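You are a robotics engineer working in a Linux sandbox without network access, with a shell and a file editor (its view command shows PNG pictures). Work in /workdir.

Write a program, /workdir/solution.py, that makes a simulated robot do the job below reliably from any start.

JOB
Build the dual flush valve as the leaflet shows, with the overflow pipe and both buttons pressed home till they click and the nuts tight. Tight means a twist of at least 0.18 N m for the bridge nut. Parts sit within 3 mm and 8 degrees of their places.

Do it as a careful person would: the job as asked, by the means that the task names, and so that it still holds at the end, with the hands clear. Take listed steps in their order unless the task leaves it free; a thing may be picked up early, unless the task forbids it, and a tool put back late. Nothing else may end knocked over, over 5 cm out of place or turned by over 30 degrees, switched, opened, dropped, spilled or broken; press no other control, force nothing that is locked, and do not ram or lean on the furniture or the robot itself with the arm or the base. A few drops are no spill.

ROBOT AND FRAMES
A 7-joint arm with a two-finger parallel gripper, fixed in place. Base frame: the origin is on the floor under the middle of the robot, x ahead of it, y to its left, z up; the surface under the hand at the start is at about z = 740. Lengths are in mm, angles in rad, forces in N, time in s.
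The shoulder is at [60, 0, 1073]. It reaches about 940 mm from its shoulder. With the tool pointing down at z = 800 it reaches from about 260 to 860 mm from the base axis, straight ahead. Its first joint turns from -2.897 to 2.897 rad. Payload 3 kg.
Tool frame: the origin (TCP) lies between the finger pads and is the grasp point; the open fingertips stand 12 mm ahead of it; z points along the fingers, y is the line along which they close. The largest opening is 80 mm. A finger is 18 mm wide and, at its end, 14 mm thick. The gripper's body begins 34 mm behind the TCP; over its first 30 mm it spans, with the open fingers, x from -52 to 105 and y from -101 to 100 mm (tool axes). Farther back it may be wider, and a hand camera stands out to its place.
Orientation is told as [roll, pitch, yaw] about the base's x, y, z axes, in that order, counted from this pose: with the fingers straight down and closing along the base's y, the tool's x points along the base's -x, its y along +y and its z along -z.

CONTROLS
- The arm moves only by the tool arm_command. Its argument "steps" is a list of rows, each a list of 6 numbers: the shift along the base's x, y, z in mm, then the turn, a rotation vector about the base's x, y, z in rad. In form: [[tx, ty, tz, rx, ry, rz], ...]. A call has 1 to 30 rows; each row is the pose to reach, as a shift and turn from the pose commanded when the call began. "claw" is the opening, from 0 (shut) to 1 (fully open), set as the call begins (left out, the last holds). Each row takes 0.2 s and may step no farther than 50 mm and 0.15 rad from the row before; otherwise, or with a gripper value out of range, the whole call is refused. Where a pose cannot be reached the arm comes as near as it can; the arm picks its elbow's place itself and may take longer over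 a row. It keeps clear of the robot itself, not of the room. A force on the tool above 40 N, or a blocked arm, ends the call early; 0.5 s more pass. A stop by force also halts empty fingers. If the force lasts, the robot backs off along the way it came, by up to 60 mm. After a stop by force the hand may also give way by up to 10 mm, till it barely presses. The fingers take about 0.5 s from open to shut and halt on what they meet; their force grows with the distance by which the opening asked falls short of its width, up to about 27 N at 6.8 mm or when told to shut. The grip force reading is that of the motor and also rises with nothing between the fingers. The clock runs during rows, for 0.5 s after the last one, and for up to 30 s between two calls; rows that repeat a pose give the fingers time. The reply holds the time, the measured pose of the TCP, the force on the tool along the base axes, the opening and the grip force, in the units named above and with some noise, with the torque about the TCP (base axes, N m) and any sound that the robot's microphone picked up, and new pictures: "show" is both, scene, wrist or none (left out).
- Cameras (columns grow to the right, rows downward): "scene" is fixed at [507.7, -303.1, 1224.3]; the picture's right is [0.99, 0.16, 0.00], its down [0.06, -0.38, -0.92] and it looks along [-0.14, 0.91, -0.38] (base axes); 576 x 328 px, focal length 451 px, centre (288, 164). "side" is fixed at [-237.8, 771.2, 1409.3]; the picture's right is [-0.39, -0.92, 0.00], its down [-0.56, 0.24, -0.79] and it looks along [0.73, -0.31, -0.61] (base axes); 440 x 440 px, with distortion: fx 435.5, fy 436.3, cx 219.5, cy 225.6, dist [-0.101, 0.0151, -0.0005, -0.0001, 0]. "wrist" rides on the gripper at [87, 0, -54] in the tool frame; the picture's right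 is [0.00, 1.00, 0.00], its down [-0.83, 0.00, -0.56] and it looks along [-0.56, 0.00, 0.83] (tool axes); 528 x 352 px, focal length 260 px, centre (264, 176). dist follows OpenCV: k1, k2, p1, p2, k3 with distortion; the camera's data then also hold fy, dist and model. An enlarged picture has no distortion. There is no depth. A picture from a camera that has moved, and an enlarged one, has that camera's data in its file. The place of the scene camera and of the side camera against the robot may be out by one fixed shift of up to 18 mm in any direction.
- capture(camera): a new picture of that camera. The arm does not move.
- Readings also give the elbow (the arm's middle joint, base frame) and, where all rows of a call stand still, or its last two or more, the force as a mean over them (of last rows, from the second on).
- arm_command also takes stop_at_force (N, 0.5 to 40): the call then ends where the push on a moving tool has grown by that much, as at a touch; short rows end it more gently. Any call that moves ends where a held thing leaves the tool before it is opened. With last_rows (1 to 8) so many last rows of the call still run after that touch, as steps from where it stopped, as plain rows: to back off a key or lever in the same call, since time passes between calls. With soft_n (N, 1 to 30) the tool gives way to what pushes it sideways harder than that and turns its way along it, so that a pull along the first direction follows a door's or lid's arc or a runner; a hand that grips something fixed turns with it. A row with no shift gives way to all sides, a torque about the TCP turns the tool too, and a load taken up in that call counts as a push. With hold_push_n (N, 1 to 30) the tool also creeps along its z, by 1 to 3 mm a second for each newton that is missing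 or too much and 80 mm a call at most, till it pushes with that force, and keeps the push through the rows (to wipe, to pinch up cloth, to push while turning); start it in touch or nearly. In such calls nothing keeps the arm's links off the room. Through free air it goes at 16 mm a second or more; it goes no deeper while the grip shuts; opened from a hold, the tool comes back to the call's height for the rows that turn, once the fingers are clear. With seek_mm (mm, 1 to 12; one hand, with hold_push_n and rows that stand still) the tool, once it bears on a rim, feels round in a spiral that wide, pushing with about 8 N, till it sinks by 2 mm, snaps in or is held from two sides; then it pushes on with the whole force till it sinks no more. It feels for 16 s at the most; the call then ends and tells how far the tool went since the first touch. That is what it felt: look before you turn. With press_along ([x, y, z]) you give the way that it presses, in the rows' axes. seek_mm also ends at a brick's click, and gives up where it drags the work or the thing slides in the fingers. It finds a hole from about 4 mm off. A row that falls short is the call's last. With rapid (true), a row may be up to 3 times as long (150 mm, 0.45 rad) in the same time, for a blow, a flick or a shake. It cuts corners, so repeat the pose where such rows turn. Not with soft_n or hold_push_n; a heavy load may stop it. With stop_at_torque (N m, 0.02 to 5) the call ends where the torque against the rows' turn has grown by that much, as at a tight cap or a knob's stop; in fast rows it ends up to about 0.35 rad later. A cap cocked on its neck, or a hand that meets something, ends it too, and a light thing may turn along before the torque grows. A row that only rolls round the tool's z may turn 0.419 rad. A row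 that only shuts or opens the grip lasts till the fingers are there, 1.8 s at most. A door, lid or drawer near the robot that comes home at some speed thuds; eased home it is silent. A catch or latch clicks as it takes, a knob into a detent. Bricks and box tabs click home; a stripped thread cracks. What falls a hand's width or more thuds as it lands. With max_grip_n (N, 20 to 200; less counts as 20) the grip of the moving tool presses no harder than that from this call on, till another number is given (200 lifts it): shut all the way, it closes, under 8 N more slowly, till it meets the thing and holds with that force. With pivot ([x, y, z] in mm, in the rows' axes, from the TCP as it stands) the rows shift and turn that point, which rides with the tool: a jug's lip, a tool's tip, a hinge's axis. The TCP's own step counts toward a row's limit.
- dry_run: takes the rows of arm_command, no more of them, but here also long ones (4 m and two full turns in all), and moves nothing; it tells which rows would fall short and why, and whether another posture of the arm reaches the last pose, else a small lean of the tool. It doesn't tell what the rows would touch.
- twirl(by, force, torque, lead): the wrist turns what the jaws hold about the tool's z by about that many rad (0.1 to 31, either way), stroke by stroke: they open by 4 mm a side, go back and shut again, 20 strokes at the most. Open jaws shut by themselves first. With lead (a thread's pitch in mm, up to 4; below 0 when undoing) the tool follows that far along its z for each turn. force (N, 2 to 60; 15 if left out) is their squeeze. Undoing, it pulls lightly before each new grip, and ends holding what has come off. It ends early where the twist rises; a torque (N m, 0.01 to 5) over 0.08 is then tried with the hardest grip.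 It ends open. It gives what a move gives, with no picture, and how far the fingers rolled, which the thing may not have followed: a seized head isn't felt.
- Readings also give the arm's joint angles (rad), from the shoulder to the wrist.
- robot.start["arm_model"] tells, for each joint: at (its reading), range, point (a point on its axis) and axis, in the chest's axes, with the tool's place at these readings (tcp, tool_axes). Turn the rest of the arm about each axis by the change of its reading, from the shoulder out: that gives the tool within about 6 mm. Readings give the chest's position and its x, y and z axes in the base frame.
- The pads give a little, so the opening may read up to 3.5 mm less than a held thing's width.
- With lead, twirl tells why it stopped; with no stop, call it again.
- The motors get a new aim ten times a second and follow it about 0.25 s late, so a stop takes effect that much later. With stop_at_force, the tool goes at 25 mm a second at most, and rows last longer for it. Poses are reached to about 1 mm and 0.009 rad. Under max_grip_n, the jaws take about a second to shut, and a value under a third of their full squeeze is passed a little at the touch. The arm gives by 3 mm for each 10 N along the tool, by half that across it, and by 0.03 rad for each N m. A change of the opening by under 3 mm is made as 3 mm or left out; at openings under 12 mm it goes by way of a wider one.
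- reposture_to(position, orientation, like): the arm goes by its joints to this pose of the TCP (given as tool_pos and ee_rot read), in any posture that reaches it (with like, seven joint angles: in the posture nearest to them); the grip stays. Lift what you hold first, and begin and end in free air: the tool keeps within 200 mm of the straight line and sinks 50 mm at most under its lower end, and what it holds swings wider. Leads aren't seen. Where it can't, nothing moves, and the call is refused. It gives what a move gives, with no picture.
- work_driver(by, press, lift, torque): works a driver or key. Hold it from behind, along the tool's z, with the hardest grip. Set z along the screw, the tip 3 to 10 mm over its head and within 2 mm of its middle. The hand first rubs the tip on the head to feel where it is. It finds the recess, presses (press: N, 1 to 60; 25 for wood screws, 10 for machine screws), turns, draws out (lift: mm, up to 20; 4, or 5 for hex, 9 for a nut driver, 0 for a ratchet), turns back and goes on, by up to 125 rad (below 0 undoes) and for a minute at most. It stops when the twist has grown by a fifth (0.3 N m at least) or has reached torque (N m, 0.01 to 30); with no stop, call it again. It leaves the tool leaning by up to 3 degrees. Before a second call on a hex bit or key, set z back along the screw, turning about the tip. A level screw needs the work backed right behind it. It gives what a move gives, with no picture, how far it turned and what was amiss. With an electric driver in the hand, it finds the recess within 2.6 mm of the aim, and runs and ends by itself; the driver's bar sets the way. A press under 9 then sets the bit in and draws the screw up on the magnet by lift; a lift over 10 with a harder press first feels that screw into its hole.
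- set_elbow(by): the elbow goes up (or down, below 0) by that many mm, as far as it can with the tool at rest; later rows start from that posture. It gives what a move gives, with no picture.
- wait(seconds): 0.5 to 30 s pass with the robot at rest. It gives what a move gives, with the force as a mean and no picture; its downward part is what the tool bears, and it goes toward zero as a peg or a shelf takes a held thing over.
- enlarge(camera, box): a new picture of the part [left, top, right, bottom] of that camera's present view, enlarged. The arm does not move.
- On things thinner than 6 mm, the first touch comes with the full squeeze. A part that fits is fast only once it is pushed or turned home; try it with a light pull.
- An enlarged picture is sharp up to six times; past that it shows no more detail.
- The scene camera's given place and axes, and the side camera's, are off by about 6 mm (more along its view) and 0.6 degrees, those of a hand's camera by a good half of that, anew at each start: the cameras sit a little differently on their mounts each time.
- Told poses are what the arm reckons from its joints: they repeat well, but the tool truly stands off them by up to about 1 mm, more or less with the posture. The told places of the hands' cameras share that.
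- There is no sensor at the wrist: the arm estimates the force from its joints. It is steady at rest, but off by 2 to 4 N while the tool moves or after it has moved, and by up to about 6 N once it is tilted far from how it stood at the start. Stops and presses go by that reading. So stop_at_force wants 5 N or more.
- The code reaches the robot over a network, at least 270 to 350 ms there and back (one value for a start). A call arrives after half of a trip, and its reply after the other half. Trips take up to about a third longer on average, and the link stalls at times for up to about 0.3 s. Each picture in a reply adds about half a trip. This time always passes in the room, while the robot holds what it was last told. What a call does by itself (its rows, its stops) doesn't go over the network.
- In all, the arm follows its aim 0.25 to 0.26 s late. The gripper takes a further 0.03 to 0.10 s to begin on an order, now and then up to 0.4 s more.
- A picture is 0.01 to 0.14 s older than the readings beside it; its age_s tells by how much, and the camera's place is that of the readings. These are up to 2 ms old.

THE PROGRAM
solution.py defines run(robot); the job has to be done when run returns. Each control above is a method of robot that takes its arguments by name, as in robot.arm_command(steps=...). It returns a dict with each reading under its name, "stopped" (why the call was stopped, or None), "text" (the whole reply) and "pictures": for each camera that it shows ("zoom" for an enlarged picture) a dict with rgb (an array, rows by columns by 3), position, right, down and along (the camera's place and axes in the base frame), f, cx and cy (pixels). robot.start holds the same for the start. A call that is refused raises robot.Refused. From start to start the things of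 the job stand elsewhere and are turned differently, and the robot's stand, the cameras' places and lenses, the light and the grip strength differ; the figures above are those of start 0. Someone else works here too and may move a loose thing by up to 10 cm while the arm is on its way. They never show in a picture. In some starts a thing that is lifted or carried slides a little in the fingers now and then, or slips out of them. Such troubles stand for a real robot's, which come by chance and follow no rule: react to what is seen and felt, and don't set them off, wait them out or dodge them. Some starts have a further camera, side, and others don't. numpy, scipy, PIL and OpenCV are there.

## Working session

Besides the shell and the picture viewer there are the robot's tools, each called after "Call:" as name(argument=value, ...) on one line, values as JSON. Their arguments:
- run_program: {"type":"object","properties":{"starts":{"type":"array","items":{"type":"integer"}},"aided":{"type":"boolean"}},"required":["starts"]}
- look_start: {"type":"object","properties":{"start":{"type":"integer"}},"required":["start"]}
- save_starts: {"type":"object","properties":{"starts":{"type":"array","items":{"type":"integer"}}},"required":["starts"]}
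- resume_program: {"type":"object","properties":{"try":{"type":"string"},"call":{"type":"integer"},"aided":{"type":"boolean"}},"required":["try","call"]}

Start 0 reads:
t: 0.0
tool_pos: [385.2, 406.4, 1046.1]
ee_rot: [0.0, 0.0, 0.0]
contact_force: [0.0, 0.0, 0.0]
ft_torque: [0.0, 0.0, 0.0]
width: 80.0
finger_force: 0.0
joint angles: [0.887, -0.054, 0.009, 2.201, 0.0, 0.995, 0.895]
elbow: [100.9, 51.0, 1393.0]
chest position: [-0.1, -0.0, 1072.9]
chest axes: [[1.0, 0.0, 0.0], [0.0, 1.0, 0.0], [0.0, 0.0, 1.0]]
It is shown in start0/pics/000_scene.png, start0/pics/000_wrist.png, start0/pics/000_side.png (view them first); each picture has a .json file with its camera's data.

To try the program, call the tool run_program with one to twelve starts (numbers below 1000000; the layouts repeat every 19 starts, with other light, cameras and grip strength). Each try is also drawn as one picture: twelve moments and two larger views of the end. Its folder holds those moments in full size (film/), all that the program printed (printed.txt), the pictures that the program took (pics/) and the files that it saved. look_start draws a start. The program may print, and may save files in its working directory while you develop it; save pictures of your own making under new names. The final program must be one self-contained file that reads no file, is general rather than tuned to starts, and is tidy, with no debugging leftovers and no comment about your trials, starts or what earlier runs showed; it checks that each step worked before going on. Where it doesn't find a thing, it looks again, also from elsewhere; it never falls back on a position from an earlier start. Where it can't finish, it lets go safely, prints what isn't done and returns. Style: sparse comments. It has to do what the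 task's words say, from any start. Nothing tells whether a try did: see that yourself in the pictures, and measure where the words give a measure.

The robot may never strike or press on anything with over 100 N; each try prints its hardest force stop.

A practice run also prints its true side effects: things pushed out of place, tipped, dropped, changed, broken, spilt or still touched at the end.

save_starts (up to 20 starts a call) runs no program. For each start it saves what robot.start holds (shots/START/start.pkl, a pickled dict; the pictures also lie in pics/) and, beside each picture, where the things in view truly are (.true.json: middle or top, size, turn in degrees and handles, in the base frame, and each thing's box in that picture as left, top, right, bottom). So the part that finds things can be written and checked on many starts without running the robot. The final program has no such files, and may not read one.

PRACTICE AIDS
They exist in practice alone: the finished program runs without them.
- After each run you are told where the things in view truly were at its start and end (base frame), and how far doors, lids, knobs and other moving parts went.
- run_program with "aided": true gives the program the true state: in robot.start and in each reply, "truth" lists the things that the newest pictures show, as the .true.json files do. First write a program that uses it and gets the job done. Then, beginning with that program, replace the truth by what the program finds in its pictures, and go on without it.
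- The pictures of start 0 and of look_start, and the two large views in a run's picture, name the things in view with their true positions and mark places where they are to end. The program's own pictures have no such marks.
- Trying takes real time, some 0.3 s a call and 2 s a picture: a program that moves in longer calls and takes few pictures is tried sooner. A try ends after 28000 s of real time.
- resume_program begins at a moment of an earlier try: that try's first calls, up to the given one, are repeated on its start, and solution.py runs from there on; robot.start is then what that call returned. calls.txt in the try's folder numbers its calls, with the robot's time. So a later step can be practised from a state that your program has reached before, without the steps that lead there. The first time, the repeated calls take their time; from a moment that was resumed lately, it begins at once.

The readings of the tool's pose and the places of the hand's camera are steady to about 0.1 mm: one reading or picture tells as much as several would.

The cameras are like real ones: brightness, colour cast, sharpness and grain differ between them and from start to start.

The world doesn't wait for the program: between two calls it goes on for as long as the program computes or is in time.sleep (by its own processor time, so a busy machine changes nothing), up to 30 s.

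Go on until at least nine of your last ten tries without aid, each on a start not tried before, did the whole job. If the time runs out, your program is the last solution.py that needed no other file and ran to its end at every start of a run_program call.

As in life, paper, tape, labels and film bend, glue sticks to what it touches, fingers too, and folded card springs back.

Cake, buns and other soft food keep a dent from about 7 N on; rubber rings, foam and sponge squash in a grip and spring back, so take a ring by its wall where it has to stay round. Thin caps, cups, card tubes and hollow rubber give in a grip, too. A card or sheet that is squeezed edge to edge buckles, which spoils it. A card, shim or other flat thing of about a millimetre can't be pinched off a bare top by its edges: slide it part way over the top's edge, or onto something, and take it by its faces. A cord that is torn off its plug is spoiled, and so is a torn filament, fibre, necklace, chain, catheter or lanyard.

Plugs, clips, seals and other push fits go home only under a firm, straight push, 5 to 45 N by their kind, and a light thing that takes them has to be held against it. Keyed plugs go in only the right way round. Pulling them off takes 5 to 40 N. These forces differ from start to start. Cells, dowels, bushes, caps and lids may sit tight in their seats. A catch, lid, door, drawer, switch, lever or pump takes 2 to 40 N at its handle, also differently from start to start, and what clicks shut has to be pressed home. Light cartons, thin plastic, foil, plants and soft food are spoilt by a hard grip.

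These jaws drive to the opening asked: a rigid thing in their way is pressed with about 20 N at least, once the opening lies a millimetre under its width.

```bash
cd /workdir; ls -laR . | head -50; cat start0/pics/*.json; nproc; free -g
```

```text
.:
total 16
drwxr-xr-x  4 agent agent 4096 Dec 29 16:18 .
drwxr-xr-x 22 root  root  4096 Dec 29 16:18 ..
drwxr-xr-x  2 agent agent 4096 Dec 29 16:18 pics
drwxr-xr-x  3 agent agent 4096 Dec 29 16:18 start0

./pics:
total 8
drwxr-xr-x 2 agent agent 4096 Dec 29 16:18 .
drwxr-xr-x 4 agent agent 4096 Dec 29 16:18 ..

./start0:
total 12
drwxr-xr-x 3 agent agent 4096 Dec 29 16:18 .
drwxr-xr-x 4 agent agent 4096 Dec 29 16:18 ..
drwxr-xr-x 2 agent agent 4096 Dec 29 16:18 pics

./start0/pics:
total 956
drwxr-xr-x 2 agent agent   4096 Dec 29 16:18 .
drwxr-xr-x 3 agent agent   4096 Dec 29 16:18 ..
-rw-r--r-- 1 agent agent    196 Jan  1  1970 000_scene.json
-rw-r--r-- 1 agent agent 337756 Jan  1  1970 000_scene.png
-rw-r--r-- 1 agent agent    274 Jan  1  1970 000_side.json
-rw-r--r-- 1 agent agent 303384 Jan  1  1970 000_side.png
-rw-r--r-- 1 agent agent    195 Jan  1  1970 000_wrist.json
-rw-r--r-- 1 agent agent 308635 Jan  1  1970 000_wrist.png
{"position": [507.7, -303.1, 1224.3], "right": [0.9879, 0.1553, 0.0], "down": [0.0595, -0.3785, -0.9237], "along": [-0.1434, 0.9125, -0.3832], "f": 450.6, "cx": 288.0, "cy": 164.0, "age_s": 0.033}{"position": [-237.8, 771.2, 1409.3], "right": [-0.3942, -0.919, 0.0], "down": [-0.5619, 0.2411, -0.7913], "along": [0.7272, -0.312, -0.6115], "f": 435.5, "cx": 219.5, "cy": 225.6, "fy": 436.3, "dist": [-0.101, 0.0151, -0.0005, -0.0001, 0], "model": "radial", "age_s": 0.07}{"position": [298.4, 406.5, 1099.1], "right": [-0.0008, 1.0, -0.0008], "down": [0.8274, 0.0011, 0.5617], "along": [0.5617, -0.0002,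 -0.8274], "f": 259.9, "cx": 264.0, "cy": 176.0, "age_s": 0.029}2
               total        used        free      shared  buff/cache   available
Mem:               3           0           3           0           0           3
Swap:              0           0           0
```

View /workdir/start0/pics/000_scene.png

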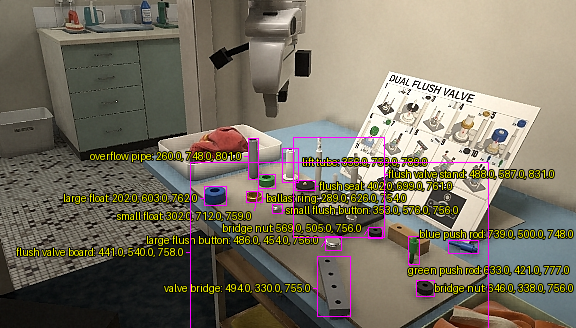

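View /workdir/start0/pics/000_wrist.png

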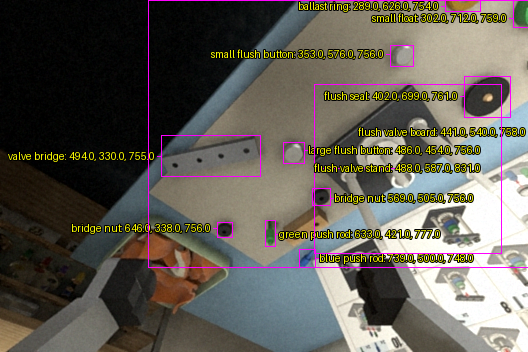

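View /workdir/start0/pics/000_side.png

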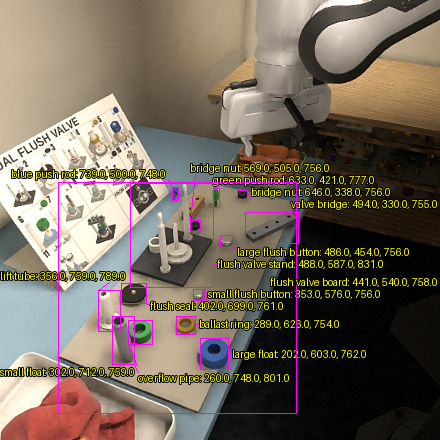

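Call:
save_starts(starts=[0,1,2,3,4,5,6,7,8,9,10,11,12,13,14,15,16,17,18])

```text
shots/0: start.pkl, pics/000_scene.true.json, pics/000_wrist.true.json, pics/000_side.true.json
shots/1: start.pkl, pics/000_scene.true.json, pics/000_wrist.true.json, pics/000_side.true.json
shots/2: start.pkl, pics/000_scene.true.json, pics/000_wrist.true.json, pics/000_side.true.json
shots/3: start.pkl, pics/000_scene.true.json, pics/000_wrist.true.json, pics/000_side.true.json
shots/4: start.pkl, pics/000_scene.true.json, pics/000_wrist.true.json, pics/000_side.true.json
shots/5: start.pkl, pics/000_scene.true.json, pics/000_wrist.true.json, pics/000_side.true.json
shots/6: start.pkl, pics/000_scene.true.json, pics/000_wrist.true.json, pics/000_side.true.json
shots/7: start.pkl, pics/000_scene.true.json, pics/000_wrist.true.json, pics/000_side.true.json
shots/8: start.pkl, pics/000_scene.true.json, pics/000_wrist.true.json, pics/000_side.true.json
shots/9: start.pkl, pics/000_scene.true.json, pics/000_wrist.true.json, pics/000_side.true.json
shots/10: start.pkl, pics/000_scene.true.json, pics/000_wrist.true.json, pics/000_side.true.json
shots/11: start.pkl, pics/000_scene.true.json, pics/000_wrist.true.json, pics/000_side.true.json
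shots/12: start.pkl, pics/000_scene.true.json, pics/000_wrist.true.json, pics/000_side.true.json
shots/13: start.pkl, pics/000_scene.true.json, pics/000_wrist.true.json, pics/000_side.true.json
shots/14: start.pkl, pics/000_scene.true.json, pics/000_wrist.true.json, pics/000_side.true.json
shots/15: start.pkl, pics/000_scene.true.json, pics/000_wrist.true.json, pics/000_side.true.json
shots/16: start.pkl, pics/000_scene.true.json, pics/000_wrist.true.json, pics/000_side.true.json
shots/17: start.pkl, pics/000_scene.true.json, pics/000_wrist.true.json, pics/000_side.true.json
shots/18: start.pkl, pics/000_scene.true.json, pics/000_wrist.true.json, pics/000_side.true.json
```

Call:
look_start(start=1)

```text
t: 0.0
tool_pos: [180.6, 389.7, 1060.2]
ee_rot: [0.0, 0.0, 0.0]
contact_force: [0.0, 0.0, 0.0]
ft_torque: [0.0, 0.0, 0.0]
width: 79.9
finger_force: 0.1
joint angles: [1.246, -0.414, 0.024, 2.527, 0.01, 1.026, 1.262]
elbow: [42.1, -48.1, 1396.1]
chest position: [-0.1, -0.0, 1073.0]
chest axes: [[1.0, 0.0, 0.0], [0.0, 1.0, 0.0], [0.0, 0.0, 1.0]]
pictures: runs/002_start1/pics/000_scene.png, runs/002_start1/pics/000_wrist.png, runs/002_start1/pics/000_side.png
```

```bash
cd /workdir; ls -R shots/0 runs; cat shots/0/pics/000_scene.true.json | python3 -m json.tool --compact; echo; python3 -c "
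import pickle
d=pickle.load(open('shots/0/start.pkl','rb'))
for k,v in d.items():
    if k!='pictures': print(k,v)
for k,v in d['pictures'].items(): print(k,{a:(b if a!='rgb' else b.shape) for a,b in v.items()})
"; python3 -c "import cv2,scipy,numpy,sys;print(cv2.__version__,scipy.__version__,numpy.__version__,sys.version)"; pip list 2>/dev/null
```

```text
runs:
002_start1

runs/002_start1:
pics

runs/002_start1/pics:
000_scene.json
000_scene.png
000_side.json
000_side.png
000_wrist.json
000_wrist.png

shots/0:
pics
start.pkl

shots/0/pics:
000_scene.json
000_scene.png
000_scene.true.json
000_side.json
000_side.png
000_side.true.json
000_wrist.json
000_wrist.png
000_wrist.true.json
{"time_s":0.0,"things":[{"name":"flush seal","centre":[402.0,699.0,761.0],"size":[52.0,52.0,5.0],"yaw":-45.0,"tilt":0,"foot_top_z":[759.0,764.0],"box":[295,180,315,190]},{"name":"lift tube","centre":[356.0,759.0,789.0],"size":[42.0,42.0,80.0],"yaw":-45.0,"tilt":0,"foot_top_z":[749.0,829.0],"box":[282,148,298,182]},{"name":"ballast ring","centre":[289.0,626.0,754.0],"size":[38.0,38.0,11.0],"yaw":140.0,"tilt":0,"foot_top_z":[749.0,760.0],"box":[246,191,262,202]},{"name":"large float","centre":[202.0,603.0,762.0],"size":[50.0,50.0,26.0],"yaw":-135.0,"tilt":0,"foot_top_z":[749.0,775.0],"box":[204,186,226,205]},{"name":"small float","centre":[302.0,712.0,759.0],"size":[42.0,42.0,20.0],"yaw":77.0,"tilt":0,"foot_top_z":[749.0,769.0],"box":[258,174,275,188]},{"name":"valve bridge","centre":[494.0,330.0,755.0],"size":[144.0,32.0,12.0],"yaw":-77.0,"tilt":0,"foot_top_z":[749.0,761.0],"box":[317,256,350,316]},{"name":"green push rod","centre":[633.0,421.0,777.0],"size":[16.0,16.0,56.0],"yaw":-177.0,"tilt":0,"foot_top_z":[749.0,805.0],"box":[408,236,419,264]},{"name":"blue push rod","centre":[739.0,500.0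,748.0],"size":[16.0,16.0,56.0],"yaw":65.0,"tilt":90,"foot_top_z":[737.0,759.0],"box":[448,240,478,253]},{"name":"overflow pipe","centre":[260.0,748.0,801.0],"size":[24.0,24.0,105.0],"yaw":-45.0,"tilt":0,"foot_top_z":[749.0,854.0],"box":[248,138,258,179]},{"name":"bridge nut","centre":[569.0,505.0,756.0],"size":[28.0,28.0,15.0],"yaw":-126.0,"tilt":0,"foot_top_z":[749.0,764.0],"box":[368,227,382,238]},{"name":"small flush button","centre":[353.0,576.0,756.0],"size":[22.0,22.0,14.0],"yaw":-78.0,"tilt":0,"foot_top_z":[749.0,763.0],"box":[272,204,282,213]},{"name":"bridge nut","centre":[646.0,338.0,756.0],"size":[28.0,28.0,15.0],"yaw":24.0,"tilt":0,"foot_top_z":[749.0,764.0],"box":[416,280,434,296]},{"name":"large flush button","centre":[486.0,454.0,756.0],"size":[30.0,30.0,14.0],"yaw":-136.0,"tilt":0,"foot_top_z":[749.0,763.0],"box":[325,236,341,250]},{"name":"flush valve board","centre":[441.0,540.0,758.0],"size":[640.0,280.0,37.0],"yaw":-45.0,"tilt":0,"foot_top_z":[740.0,777.0],"box":[190,162,488,328]},{"name":"flush valve stand","centre":[488.0,587.0,831.0],"size":[160.0,130.0,165.0],"yaw":-45.0,"tilt":0,"foot_top_z":[749.0,914.0],"box":[293,137,384,237]}]}

stopped None
text t: 0.0
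tool_pos: [385.2, 406.4, 1046.1]
ee_rot: [0.0, 0.0, 0.0]
contact_force: [0.0, 0.0, 0.0]
ft_torque: [0.0, 0.0, 0.0]
width: 80.0
finger_force: 0.0
joint angles: [0.887, -0.054, 0.009, 2.201, 0.0, 0.995, 0.895]
elbow: [100.9, 51.0, 1393.0]
chest position: [-0.1, -0.0, 1072.9]
chest axes: [[1.0, 0.0, 0.0], [0.0, 1.0, 0.0], [0.0, 0.0, 1.0]]
t 0.0
tool_pos [385.2, 406.4, 1046.1]
ee_rot [0.0, 0.0, 0.0]
contact_force [0.0, 0.0, 0.0]
ft_torque [0.0, 0.0, 0.0]
width 80.0
finger_force 0.0
joint angles [0.887, -0.054, 0.009, 2.201, 0.0, 0.995, 0.895]
elbow [100.9, 51.0, 1393.0]
chest position [-0.1, -0.0, 1072.9]
chest axes [[1.0, 0.0, 0.0], [0.0, 1.0, 0.0], [0.0, 0.0, 1.0]]
arm_model {'at': [0.88698, -0.05358, 0.00908, 2.20069, 0.0007, 0.99449, 0.8957], 'range': [[-2.86234, 2.86234], [-1.72788, 1.72788], [-2.86234, 2.86234], [0.10472, 3.03687], [-2.86234, 2.86234], [-0.57596, 3.12414], [-3.64774, 2.07694]], 'point': [[60.0, 0.0, 0.0], [60.0, 0.0, 0.0], [49.3, -13.1, 315.5], [100.8, 51.2, 320.0], [330.0, 337.7, 179.9], [330.0, 337.7, 179.9], [385.0, 406.4, 72.9]], 'axis': [[0.0, 0.0, 1.0], [-0.7752, 0.6318, 0.0], [-0.0338, -0.0415, 0.9986], [-0.7809, 0.6247, -0.0005], [0.524, 0.6546, -0.545], [-0.7807, 0.6249, 0.0], [-0.0001, 0.0, -1.0]], 'slides': [False, False, False, False, False, False, False], 'tcp': [385.0, 406.4, -27.1], 'tool_axes': [[-1.0, 0.0, 0.0001], [0.0, 1.0, 0.0], [-0.0001, 0.0, -1.0]]}
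scene {'position': array([ 507.7, -303.1, 1224.3]), 'right': array([0.9879, 0.1553, 0.    ]), 'down': array([ 0.0595, -0.3785, -0.9237]), 'along': array([-0.1434,  0.9125, -0.3832]), 'f': 450.6, 'cx': 288.0, 'cy': 164.0, 'age_s': 0.033, 'rgb': (328, 576, 3)}
wrist {'position': array([ 298.4,  406.5, 1099.1]), 'right': array([-8.e-04,  1.e+00, -8.e-04]), 'down': array([0.8274, 0.0011, 0.5617]), 'along': array([ 5.617e-01, -2.000e-04, -8.274e-01]), 'f': 259.9, 'cx': 264.0, 'cy': 176.0, 'age_s': 0.029, 'rgb': (352, 528, 3)}
side {'position': array([-237.8,  771.2, 1409.3]), 'right': array([-0.3942, -0.919 ,  0.    ]), 'down': array([-0.5619,  0.2411, -0.7913]), 'along': array([ 0.7272, -0.312 , -0.6115]), 'f': 435.5, 'cx': 219.5, 'cy': 225.6, 'fy': 436.3, 'dist': array([-1.01e-01,  1.51e-02, -5.00e-04, -1.00e-04,  0.00e+00]), 'model': 'radial', 'age_s': 0.07, 'rgb': (440, 440, 3)}
4.12.0 1.16.1 2.3.5 3.13.15 (main, Aug  5 2026, 12:25:43) [GCC 15.3.0]
```

View /workdir/runs/002_start1/pics/000_scene.png

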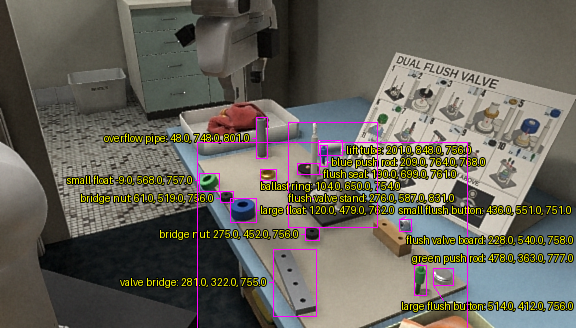

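```bash
cd /workdir; cat > tab.py <<'E'
import json,glob,pickle,numpy as np,sys
for s in map(int,sys.argv[1:]):
    T={}
    for f in sorted(glob.glob(f'shots/{s}/pics/*.true.json')):
        for t in json.load(open(f))['things']:
            T[(t['name'],tuple(t['centre']))]=t
    d=pickle.load(open(f'shots/{s}/start.pkl','rb'))
    b=[t for t in T.values() if t['name']=='flush valve board'][0]
    a=np.radians(b['yaw']);R=np.array([[np.cos(a),np.sin(a)],[-np.sin(a),np.cos(a)]])
    print('start',s,d['tool_pos'],list(d['pictures']),'board',b['centre'],b['yaw'],b['size'])
    for k,t in sorted(T.items()):
        if t is b: continue
        l=R@(np.array(t['centre'][:2])-b['centre'][:2])
        print('   %-20s'%t['name'],t['centre'],'r=%d'%np.hypot(*t['centre'][:2]),'loc',l.round(),t['size'],'yaw',(t['yaw']-b['yaw']+180)%360-180,'tilt',t['tilt'],t['foot_top_z'], {k:v for k,v in t.items() if k not in('name','centre','size','yaw','tilt','foot_top_z','box')} or '')
E
python3 tab.py 0 1 2 3 4 5 6 7 8
```

```text
start 0 [385.2, 406.4, 1046.1] ['scene', 'wrist', 'side'] board [441.0, 540.0, 758.0] -45.0 [640.0, 280.0, 37.0]
   ballast ring         [289.0, 626.0, 754.0] r=689 loc [-168.  -47.] [38.0, 38.0, 11.0] yaw -175.0 tilt 0 [749.0, 760.0] 
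   blue push rod        [739.0, 500.0, 748.0] r=892 loc [239. 182.] [16.0, 16.0, 56.0] yaw 110.0 tilt 90 [737.0, 759.0] 
   bridge nut           [569.0, 505.0, 756.0] r=760 loc [115.  66.] [28.0, 28.0, 15.0] yaw -81.0 tilt 0 [749.0, 764.0] 
   bridge nut           [646.0, 338.0, 756.0] r=729 loc [288.   2.] [28.0, 28.0, 15.0] yaw 69.0 tilt 0 [749.0, 764.0] 
   flush seal           [402.0, 699.0, 761.0] r=806 loc [-140.   85.] [52.0, 52.0, 5.0] yaw 0.0 tilt 0 [759.0, 764.0] 
   flush valve stand    [488.0, 587.0, 831.0] r=763 loc [ 0. 66.] [160.0, 130.0, 165.0] yaw 0.0 tilt 0 [749.0, 914.0] 
   green push rod       [633.0, 421.0, 777.0] r=760 loc [220.  52.] [16.0, 16.0, 56.0] yaw -132.0 tilt 0 [749.0, 805.0] 
   large float          [202.0, 603.0, 762.0] r=635 loc [-214. -124.] [50.0, 50.0, 26.0] yaw -90.0 tilt 0 [749.0, 775.0] 
   large flush button   [486.0, 454.0, 756.0] r=665 loc [ 93. -29.] [30.0, 30.0, 14.0] yaw -91.0 tilt 0 [749.0, 763.0] 
   lift tube            [356.0, 759.0, 789.0] r=838 loc [-215.   95.] [42.0, 42.0, 80.0] yaw 0.0 tilt 0 [749.0, 829.0] 
   overflow pipe        [260.0, 748.0, 801.0] r=791 loc [-275.   19.] [24.0, 24.0, 105.0] yaw 0.0 tilt 0 [749.0, 854.0] 
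   small float          [302.0, 712.0, 759.0] r=773 loc [-220.   23.] [42.0, 42.0, 20.0] yaw 122.0 tilt 0 [749.0, 769.0] 
   small flush button   [353.0, 576.0, 756.0] r=675 loc [-88. -37.] [22.0, 22.0, 14.0] yaw -33.0 tilt 0 [749.0, 763.0] 
   valve bridge         [494.0, 330.0, 755.0] r=594 loc [ 186. -111.] [144.0, 32.0, 12.0] yaw -32.0 tilt 0 [749.0, 761.0] 
start 1 [180.6, 389.7, 1060.2] ['scene', 'wrist', 'side'] board [228.0, 540.0, 758.0] -45.0 [640.0, 280.0, 37.0]
   ballast ring         [104.0, 650.0, 754.0] r=658 loc [-165.  -10.] [38.0, 38.0, 11.0] yaw -31.0 tilt 0 [749.0, 760.0] 
   blue push rod        [209.0, 764.0, 768.0] r=792 loc [-172.  145.] [16.0, 16.0, 56.0] yaw -7.0 tilt 0 [740.0, 796.0] 
   bridge nut           [61.0, 519.0, 756.0] r=522 loc [-103. -133.] [28.0, 28.0, 15.0] yaw -75.0 tilt 0 [749.0, 764.0] 
   bridge nut           [275.0, 452.0, 756.0] r=529 loc [ 95. -29.] [28.0, 28.0, 15.0] yaw -157.0 tilt 0 [749.0, 764.0] 
   flush seal           [190.0, 699.0, 761.0] r=724 loc [-139.   86.] [52.0, 52.0, 5.0] yaw 0.0 tilt 0 [759.0, 764.0] 
   flush valve stand    [276.0, 587.0, 831.0] r=648 loc [ 1. 67.] [160.0, 130.0, 165.0] yaw 0.0 tilt 0 [749.0, 914.0] 
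   green push rod       [478.0, 363.0, 777.0] r=600 loc [302.  52.] [16.0, 16.0, 56.0] yaw -176.0 tilt 0 [749.0, 805.0] 
   large float          [120.0, 479.0, 762.0] r=493 loc [ -33. -120.] [50.0, 50.0, 26.0] yaw 119.0 tilt 0 [749.0, 775.0] 
   large flush button   [514.0, 412.0, 756.0] r=658 loc [293. 112.] [30.0, 30.0, 14.0] yaw -87.0 tilt 0 [749.0, 763.0] 
   lift tube            [201.0, 848.0, 756.0] r=871 loc [-237.  199.] [42.0, 42.0, 80.0] yaw 175.0 tilt 97 [721.0, 790.0] 
   overflow pipe        [48.0, 748.0, 801.0] r=749 loc [-274.   20.] [24.0, 24.0, 105.0] yaw 0.0 tilt 0 [749.0, 854.0] 
   small float          [-9.0, 568.0, 757.0] r=568 loc [-187. -148.] [42.0, 42.0, 20.0] yaw -112.0 tilt 21 [738.0, 776.0] 
   small flush button   [436.0, 551.0, 751.0] r=702 loc [139. 155.] [22.0, 22.0, 14.0] yaw 10.0 tilt 86 [736.0, 766.0] 
   valve bridge         [281.0, 322.0, 755.0] r=427 loc [ 192. -117.] [144.0, 32.0, 12.0] yaw 171.0 tilt 0 [749.0, 761.0] Traceback (most recent call last):
  File "/workdir/tab.py", line 8, in <module>
    b=[t for t in T.values() if t['name']=='flush valve board'][0]
      ~~~~~~~~~~~~~~~~~~~~~~~~~~~~~~~~~~~~~~~~~~~~~~~~~~~~~~~~~^^^
IndexError: list index out of range
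```

```bash
cd /workdir; cat > solution.py <<'E'
import numpy as np
def run(robot):
    r=robot.enlarge(camera='scene',box=[350,60,550,260])
    print(r['text'])
    for box in ([370,70,466,166],[450,80,546,176],[350,120,446,216],[430,140,526,236]):
        r=robot.enlarge(camera='scene',box=box)
        print({k:(v if k!='rgb' else v.shape) for k,v in r['pictures']['zoom'].items()})
    r=robot.enlarge(camera='side',box=[0,90,190,290])
    r=robot.enlarge(camera='side',box=[120,180,230,290])
    r=robot.enlarge(camera='side',box=[85,270,205,390])
E
```

```text
(no output)
```

Call:
run_program(starts=[0], aided=true)

```text
start 0: the program ran to its end; ended at 4 s after 8 calls; force stops 0; side effects: none; picture: runs/003_start0/film.png
truly, at the start (base frame, mm): flush seal middle [402.0, 699.0, 761.0], turned -45.0 degrees; lift tube middle [356.0, 759.0, 789.0], turned -45.0 degrees; ballast ring middle [289.0, 626.0, 754.0], turned 140.0 degrees; large float middle [202.0, 603.0, 762.0], turned -135.0 degrees; small float middle [302.0, 712.0, 759.0], turned 77.0 degrees; valve bridge middle [494.0, 330.0, 755.0], turned -77.0 degrees; green push rod middle [633.0, 421.0, 777.0], turned -177.0 degrees; blue push rod middle [739.0, 500.0, 748.0], turned 65.0 degrees; overflow pipe middle [260.0, 748.0, 801.0], turned -45.0 degrees; bridge nut middle [569.0, 505.0, 756.0], turned -126.0 degrees; small flush button middle [353.0, 576.0, 756.0], turned -78.0 degrees; bridge nut middle [646.0, 338.0, 756.0], turned 24.0 degrees; large flush button middle [486.0, 454.0, 756.0], turned -136.0 degrees; flush valve board middle [441.0, 540.0, 758.0], turned -45.0 degrees; flush valve stand middle [488.0, 587.0, 831.0], turned -45.0 degrees
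truly, at the end (base frame, mm): flush seal middle [402.0, 699.0, 761.0], turned -45.0 degrees; lift tube middle [356.0, 759.0, 789.0], turned -45.0 degrees; ballast ring middle [289.0, 626.0, 754.0], turned 140.0 degrees; large float middle [202.0, 603.0, 762.0], turned -135.0 degrees; small float middle [302.0, 712.0, 759.0], turned 77.0 degrees; valve bridge middle [494.0, 330.0, 755.0], turned -77.0 degrees; green push rod middle [633.0, 421.0, 777.0], turned -177.0 degrees; blue push rod middle [739.0, 500.0, 748.0], turned 65.0 degrees; overflow pipe middle [260.0, 748.0, 801.0], turned -45.0 degrees; bridge nut middle [569.0, 505.0, 756.0], turned -126.0 degrees; small flush button middle [353.0, 576.0, 756.0], turned -78.0 degrees; bridge nut middle [646.0, 338.0, 756.0], turned 24.0 degrees; large flush button middle [486.0, 454.0, 756.0], turned -136.0 degrees; flush valve board middle [441.0, 540.0, 758.0], turned -45.0 degrees; flush valve stand middle [488.0, 587.0, 831.0], turned -45.0 degrees
1.64 times; it has an f, cx and cy of its own
{'position': array([ 507.7, -303.1, 1224.3]), 'right': array([0.9879, 0.1553, 0.    ]), 'down': array([ 0.0595, -0.3785, -0.9237]), 'along': array([-0.1434,  0.9125, -0.3832]), 'f': 1539.5, 'cx': -156.2, 'cy': 321.2, 'age_s': 0.078, 'rgb': (328, 576, 3)}
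{'position': array([ 507.7, -303.1, 1224.3]), 'right': array([0.9879, 0.1553, 0.    ]), 'down': array([ 0.0595, -0.3785, -0.9237]), 'along': array([-0.1434,  0.9125, -0.3832]), 'f': 1539.5, 'cx': -408.0, 'cy': 287.0, 'age_s': 0.039, 'rgb': (328, 576, 3)}
{'position': array([ 507.7, -303.1, 1224.3]), 'right': array([0.9879, 0.1553, 0.    ]), 'down': array([ 0.0595, -0.3785, -0.9237]), 'along': array([-0.1434,  0.9125, -0.3832]), 'f': 1539.5, 'cx': -87.8, 'cy': 150.3, 'age_s': 0.073, 'rgb': (328, 576, 3)}
{'position': array([ 507.7, -303.1, 1224.3]), 'right': array([0.9879, 0.1553, 0.    ]), 'down': array([ 0.0595, -0.3785, -0.9237]), 'along': array([-0.1434,  0.9125, -0.3832]), 'f': 1539.5, 'cx': -361.2, 'cy': 82.0, 'age_s': 0.061, 'rgb': (328, 576, 3)}
```

```bash
cd /workdir; ls -R runs/003_start0 | head -60; cat runs/003_start0/calls.txt; python3 - <<'E'
from PIL import Image
import glob
fs=sorted(glob.glob('runs/003_start0/pics/*zoom*.png'));print(fs)
ims=[Image.open(f).convert('RGB') for f in fs]
print([i.size for i in ims])
W=Image.new('RGB',(1152,656))
for k,i in enumerate(ims[1:5]): W.paste(i,((k%2)*576,(k//2)*328))
W.resize((1728,984),Image.LANCZOS).save('v1.png')
W=Image.new('RGB',(1320,440))
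for k,i in enumerate(ims[5:8]): W.paste(i,(k*440,0))
W.resize((1980,660),Image.LANCZOS).save('v2.png')
E
```

```text
runs/003_start0:
calls.txt
film
film.png
pics
printed.txt
solution.py

runs/003_start0/film:
00_0s.png
01_0s.png
02_0s.png
03_0s.png
04_0s.png
05_0s.png
06_4s.png
07_4s.png
08_4s.png
09_4s.png
10_4s.png
11_4s.png

runs/003_start0/pics:
000_scene.json
000_scene.png
000_side.json
000_side.png
000_wrist.json
000_wrist.png
001_zoom.json
001_zoom.png
002_zoom.json
002_zoom.png
003_zoom.json
003_zoom.png
004_zoom.json
004_zoom.png
005_zoom.json
005_zoom.png
006_zoom.json
006_zoom.png
007_zoom.json
007_zoom.png
008_zoom.json
008_zoom.png
1 0.2 s enlarge
2 0.7 s enlarge
3 1.3 s enlarge
4 1.8 s enlarge
5 2.3 s enlarge
6 2.8 s enlarge
7 3.3 s enlarge
8 3.9 s enlarge
['runs/003_start0/pics/001_zoom.png', 'runs/003_start0/pics/002_zoom.png', 'runs/003_start0/pics/003_zoom.png', 'runs/003_start0/pics/004_zoom.png', 'runs/003_start0/pics/005_zoom.png', 'runs/003_start0/pics/006_zoom.png', 'runs/003_start0/pics/007_zoom.png', 'runs/003_start0/pics/008_zoom.png']
[(576, 328), (576, 328), (576, 328), (576, 328), (576, 328), (440, 440), (440, 440), (440, 440)]
```

View /workdir/v1.png

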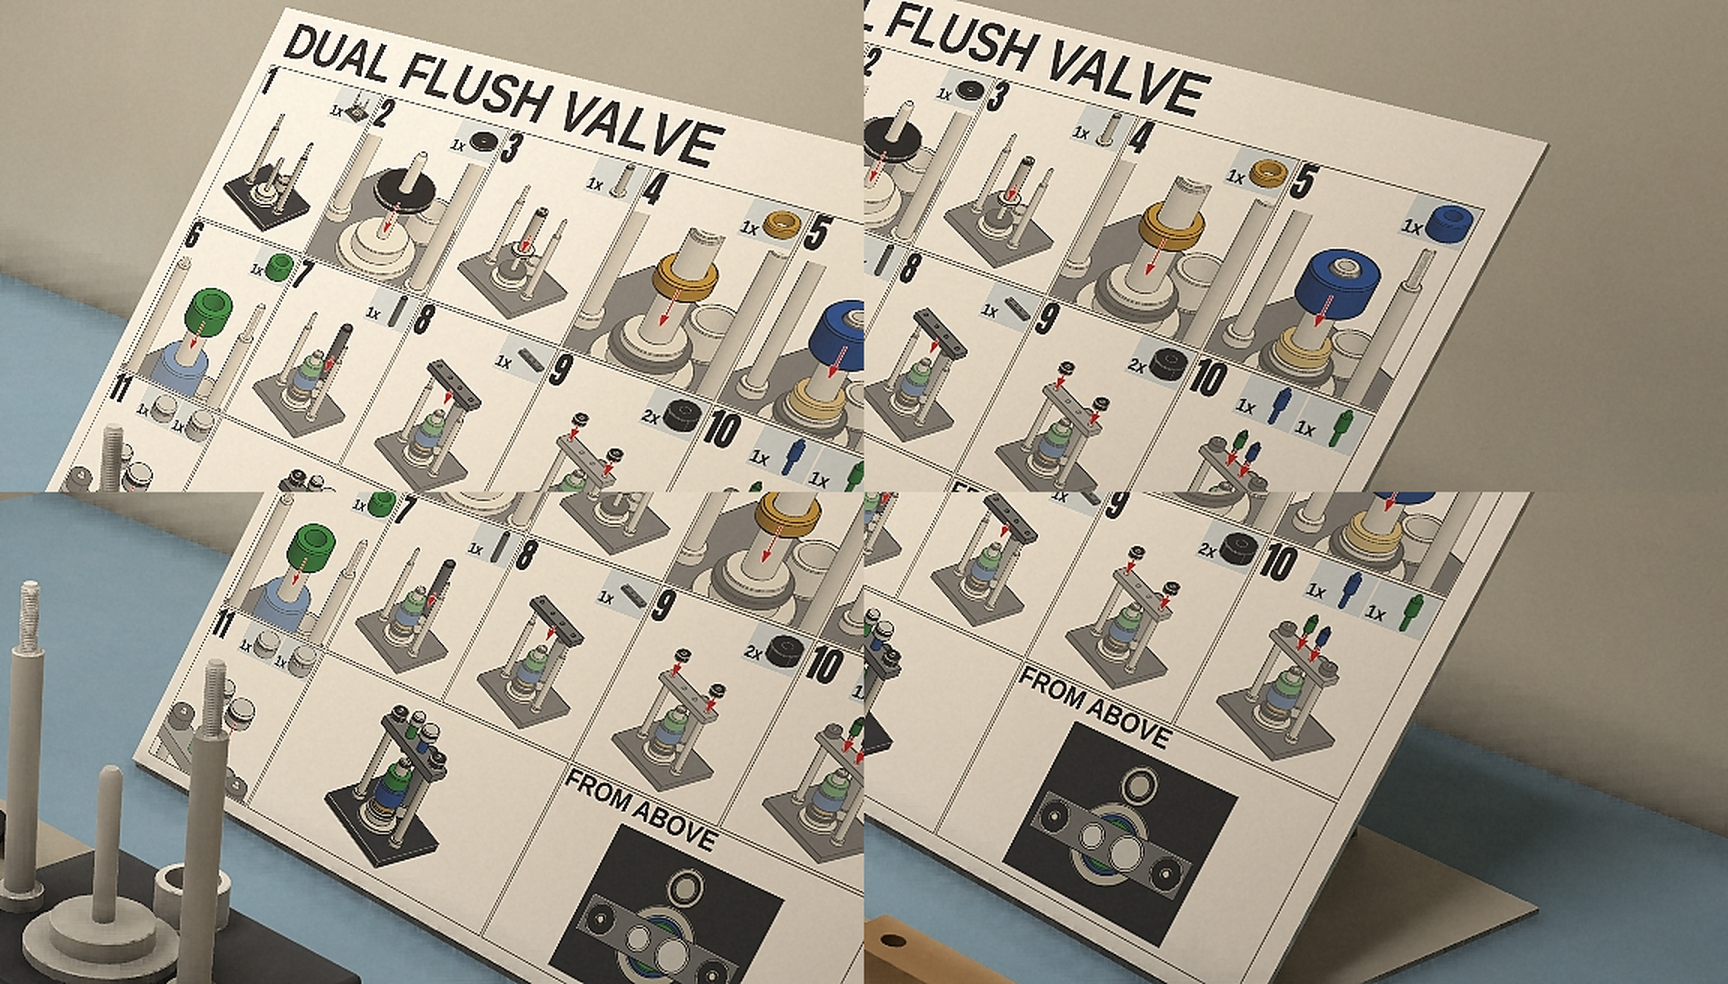

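View /workdir/v2.png

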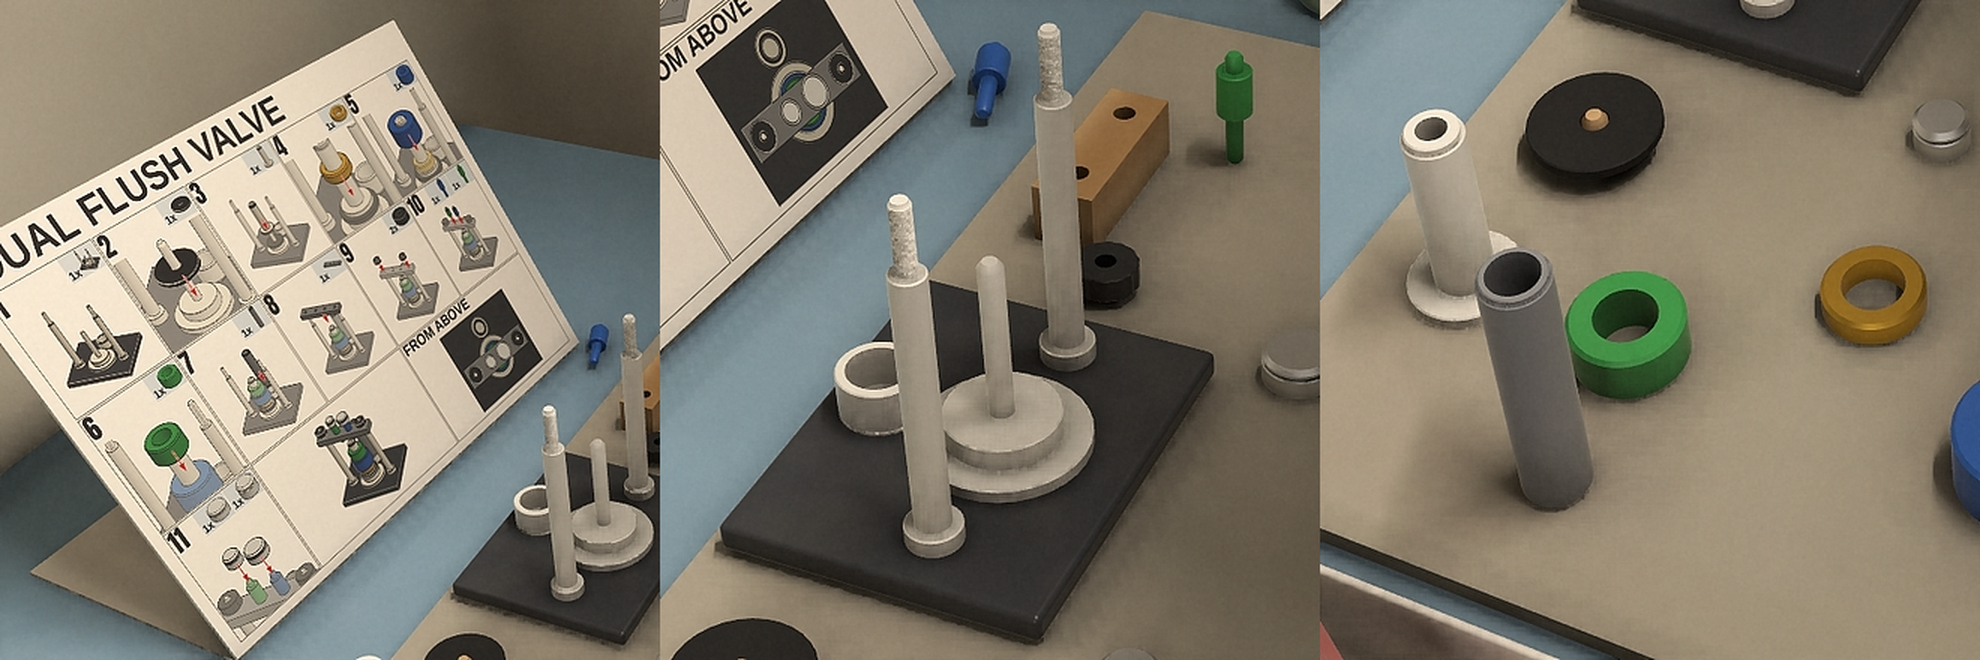

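View /workdir/runs/003_start0/film.png

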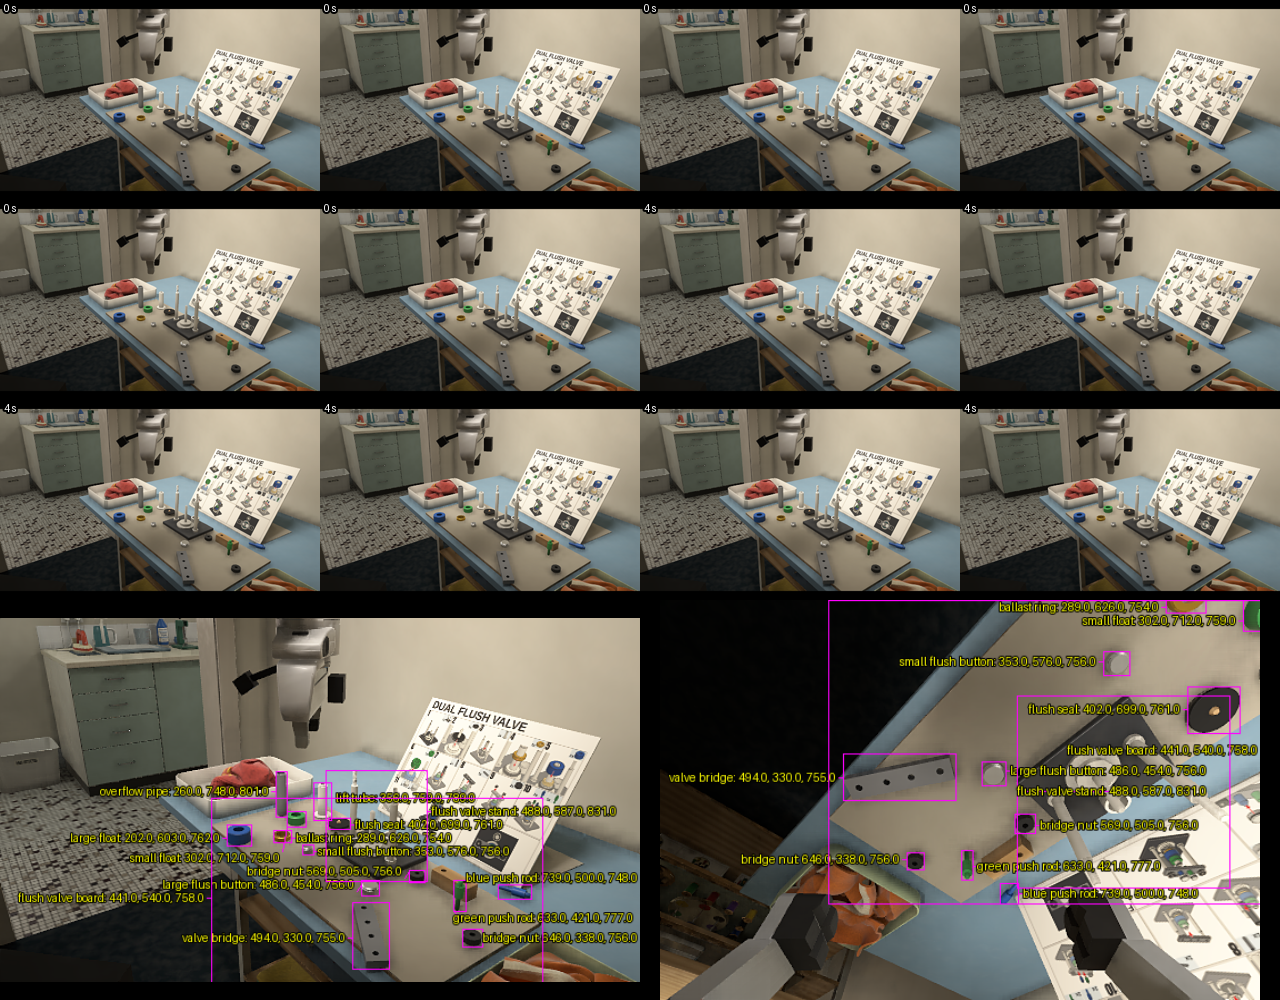

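```bash
cd /workdir; cat > tab.py <<'E'
import json,glob,pickle,numpy as np,sys
for s in map(int,sys.argv[1:]):
    T={}
    for f in sorted(glob.glob(f'shots/{s}/pics/*.true.json')):
        for t in json.load(open(f))['things']:
            T[(t['name'],tuple(t['centre']))]=t
    d=pickle.load(open(f'shots/{s}/start.pkl','rb'))
    b=[t for t in T.values() if t['name']=='flush valve stand'][0]
    a=np.radians(b['yaw']);R=np.array([[np.cos(a),np.sin(a)],[-np.sin(a),np.cos(a)]])
    print('start',s,d['tool_pos'],len(d['pictures']),'stand',b['centre'],b['yaw'],b['foot_top_z'],'n',len(T))
    out=[]
    for k,t in sorted(T.items()):
        if t is b: continue
        l=R@(np.array(t['centre'][:2])-b['centre'][:2])
        nm=''.join(w[:2] for w in t['name'].split())
        out.append('%s(%d,%d,z%d r%d%s%s)'%(nm,*l,t['foot_top_z'][0]-b['foot_top_z'][0],np.hypot(*t['centre'][:2]),' T%d'%t['tilt'] if t['tilt'] else '',' y%d'%((t['yaw']-b['yaw']+180)%360-180) if 'bridge'==t['name'][-6:] else ''))
    print('    ',' '.join(out))
E
python3 tab.py $(seq 0 18)
```

```text
start 0 [385.2, 406.4, 1046.1] 3 stand [488.0, 587.0, 831.0] -45.0 [749.0, 914.0] n 15
     bari(-168,-113,z0 r689) blpuro(239,115,z-12 r892 T90) brnu(115,0,z0 r760) brnu(287,-64,z0 r729) flse(-140,18,z10 r806) flvabo(0,-66,z-9 r697) grpuro(219,-14,z0 r760) lafl(-213,-190,z0 r635) laflbu(92,-95,z0 r665) litu(-214,28,z0 r838) ovpi(-275,-47,z0 r791) smfl(-219,-43,z0 r773) smflbu(-87,-103,z0 r675) vabr(185,-177,z0 r594 y-32)
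start 1 [180.6, 389.7, 1060.2] 3 stand [276.0, 587.0, 831.0] -45.0 [749.0, 914.0] n 15
     bari(-166,-77,z0 r658) blpuro(-172,77,z-9 r792) brnu(-103,-200,z0 r522) brnu(94,-96,z0 r529) flse(-140,18,z10 r724) flvabo(0,-67,z-9 r586) grpuro(301,-15,z0 r600) lafl(-33,-186,z0 r493) laflbu(292,44,z0 r658) litu(-237,131,z-28 r871 T97) ovpi(-275,-47,z0 r749) smfl(-188,-214,z-11 r568 T21) smflbu(138,87,z-13 r702 T86) vabr(190,-183,z0 r427 y171)Traceback (most recent call last):
  File "/workdir/tab.py", line 8, in <module>
    b=[t for t in T.values() if t['name']=='flush valve stand'][0]
      ~~~~~~~~~~~~~~~~~~~~~~~~~~~~~~~~~~~~~~~~~~~~~~~~~~~~~~~~~^^^
IndexError: list index out of range
```

```bash
cd /workdir; python3 - <<'E'
from PIL import Image
import pickle
W=Image.new('RGB',(576*3,328*4))
for s in range(1,13):
    d=pickle.load(open(f'shots/{s}/start.pkl','rb'))
    W.paste(Image.fromarray(d['pictures']['scene']['rgb']),(((s-1)%3)*576,((s-1)//3)*328))
W.save('v1.png')
E
```

```text
(no output)
```

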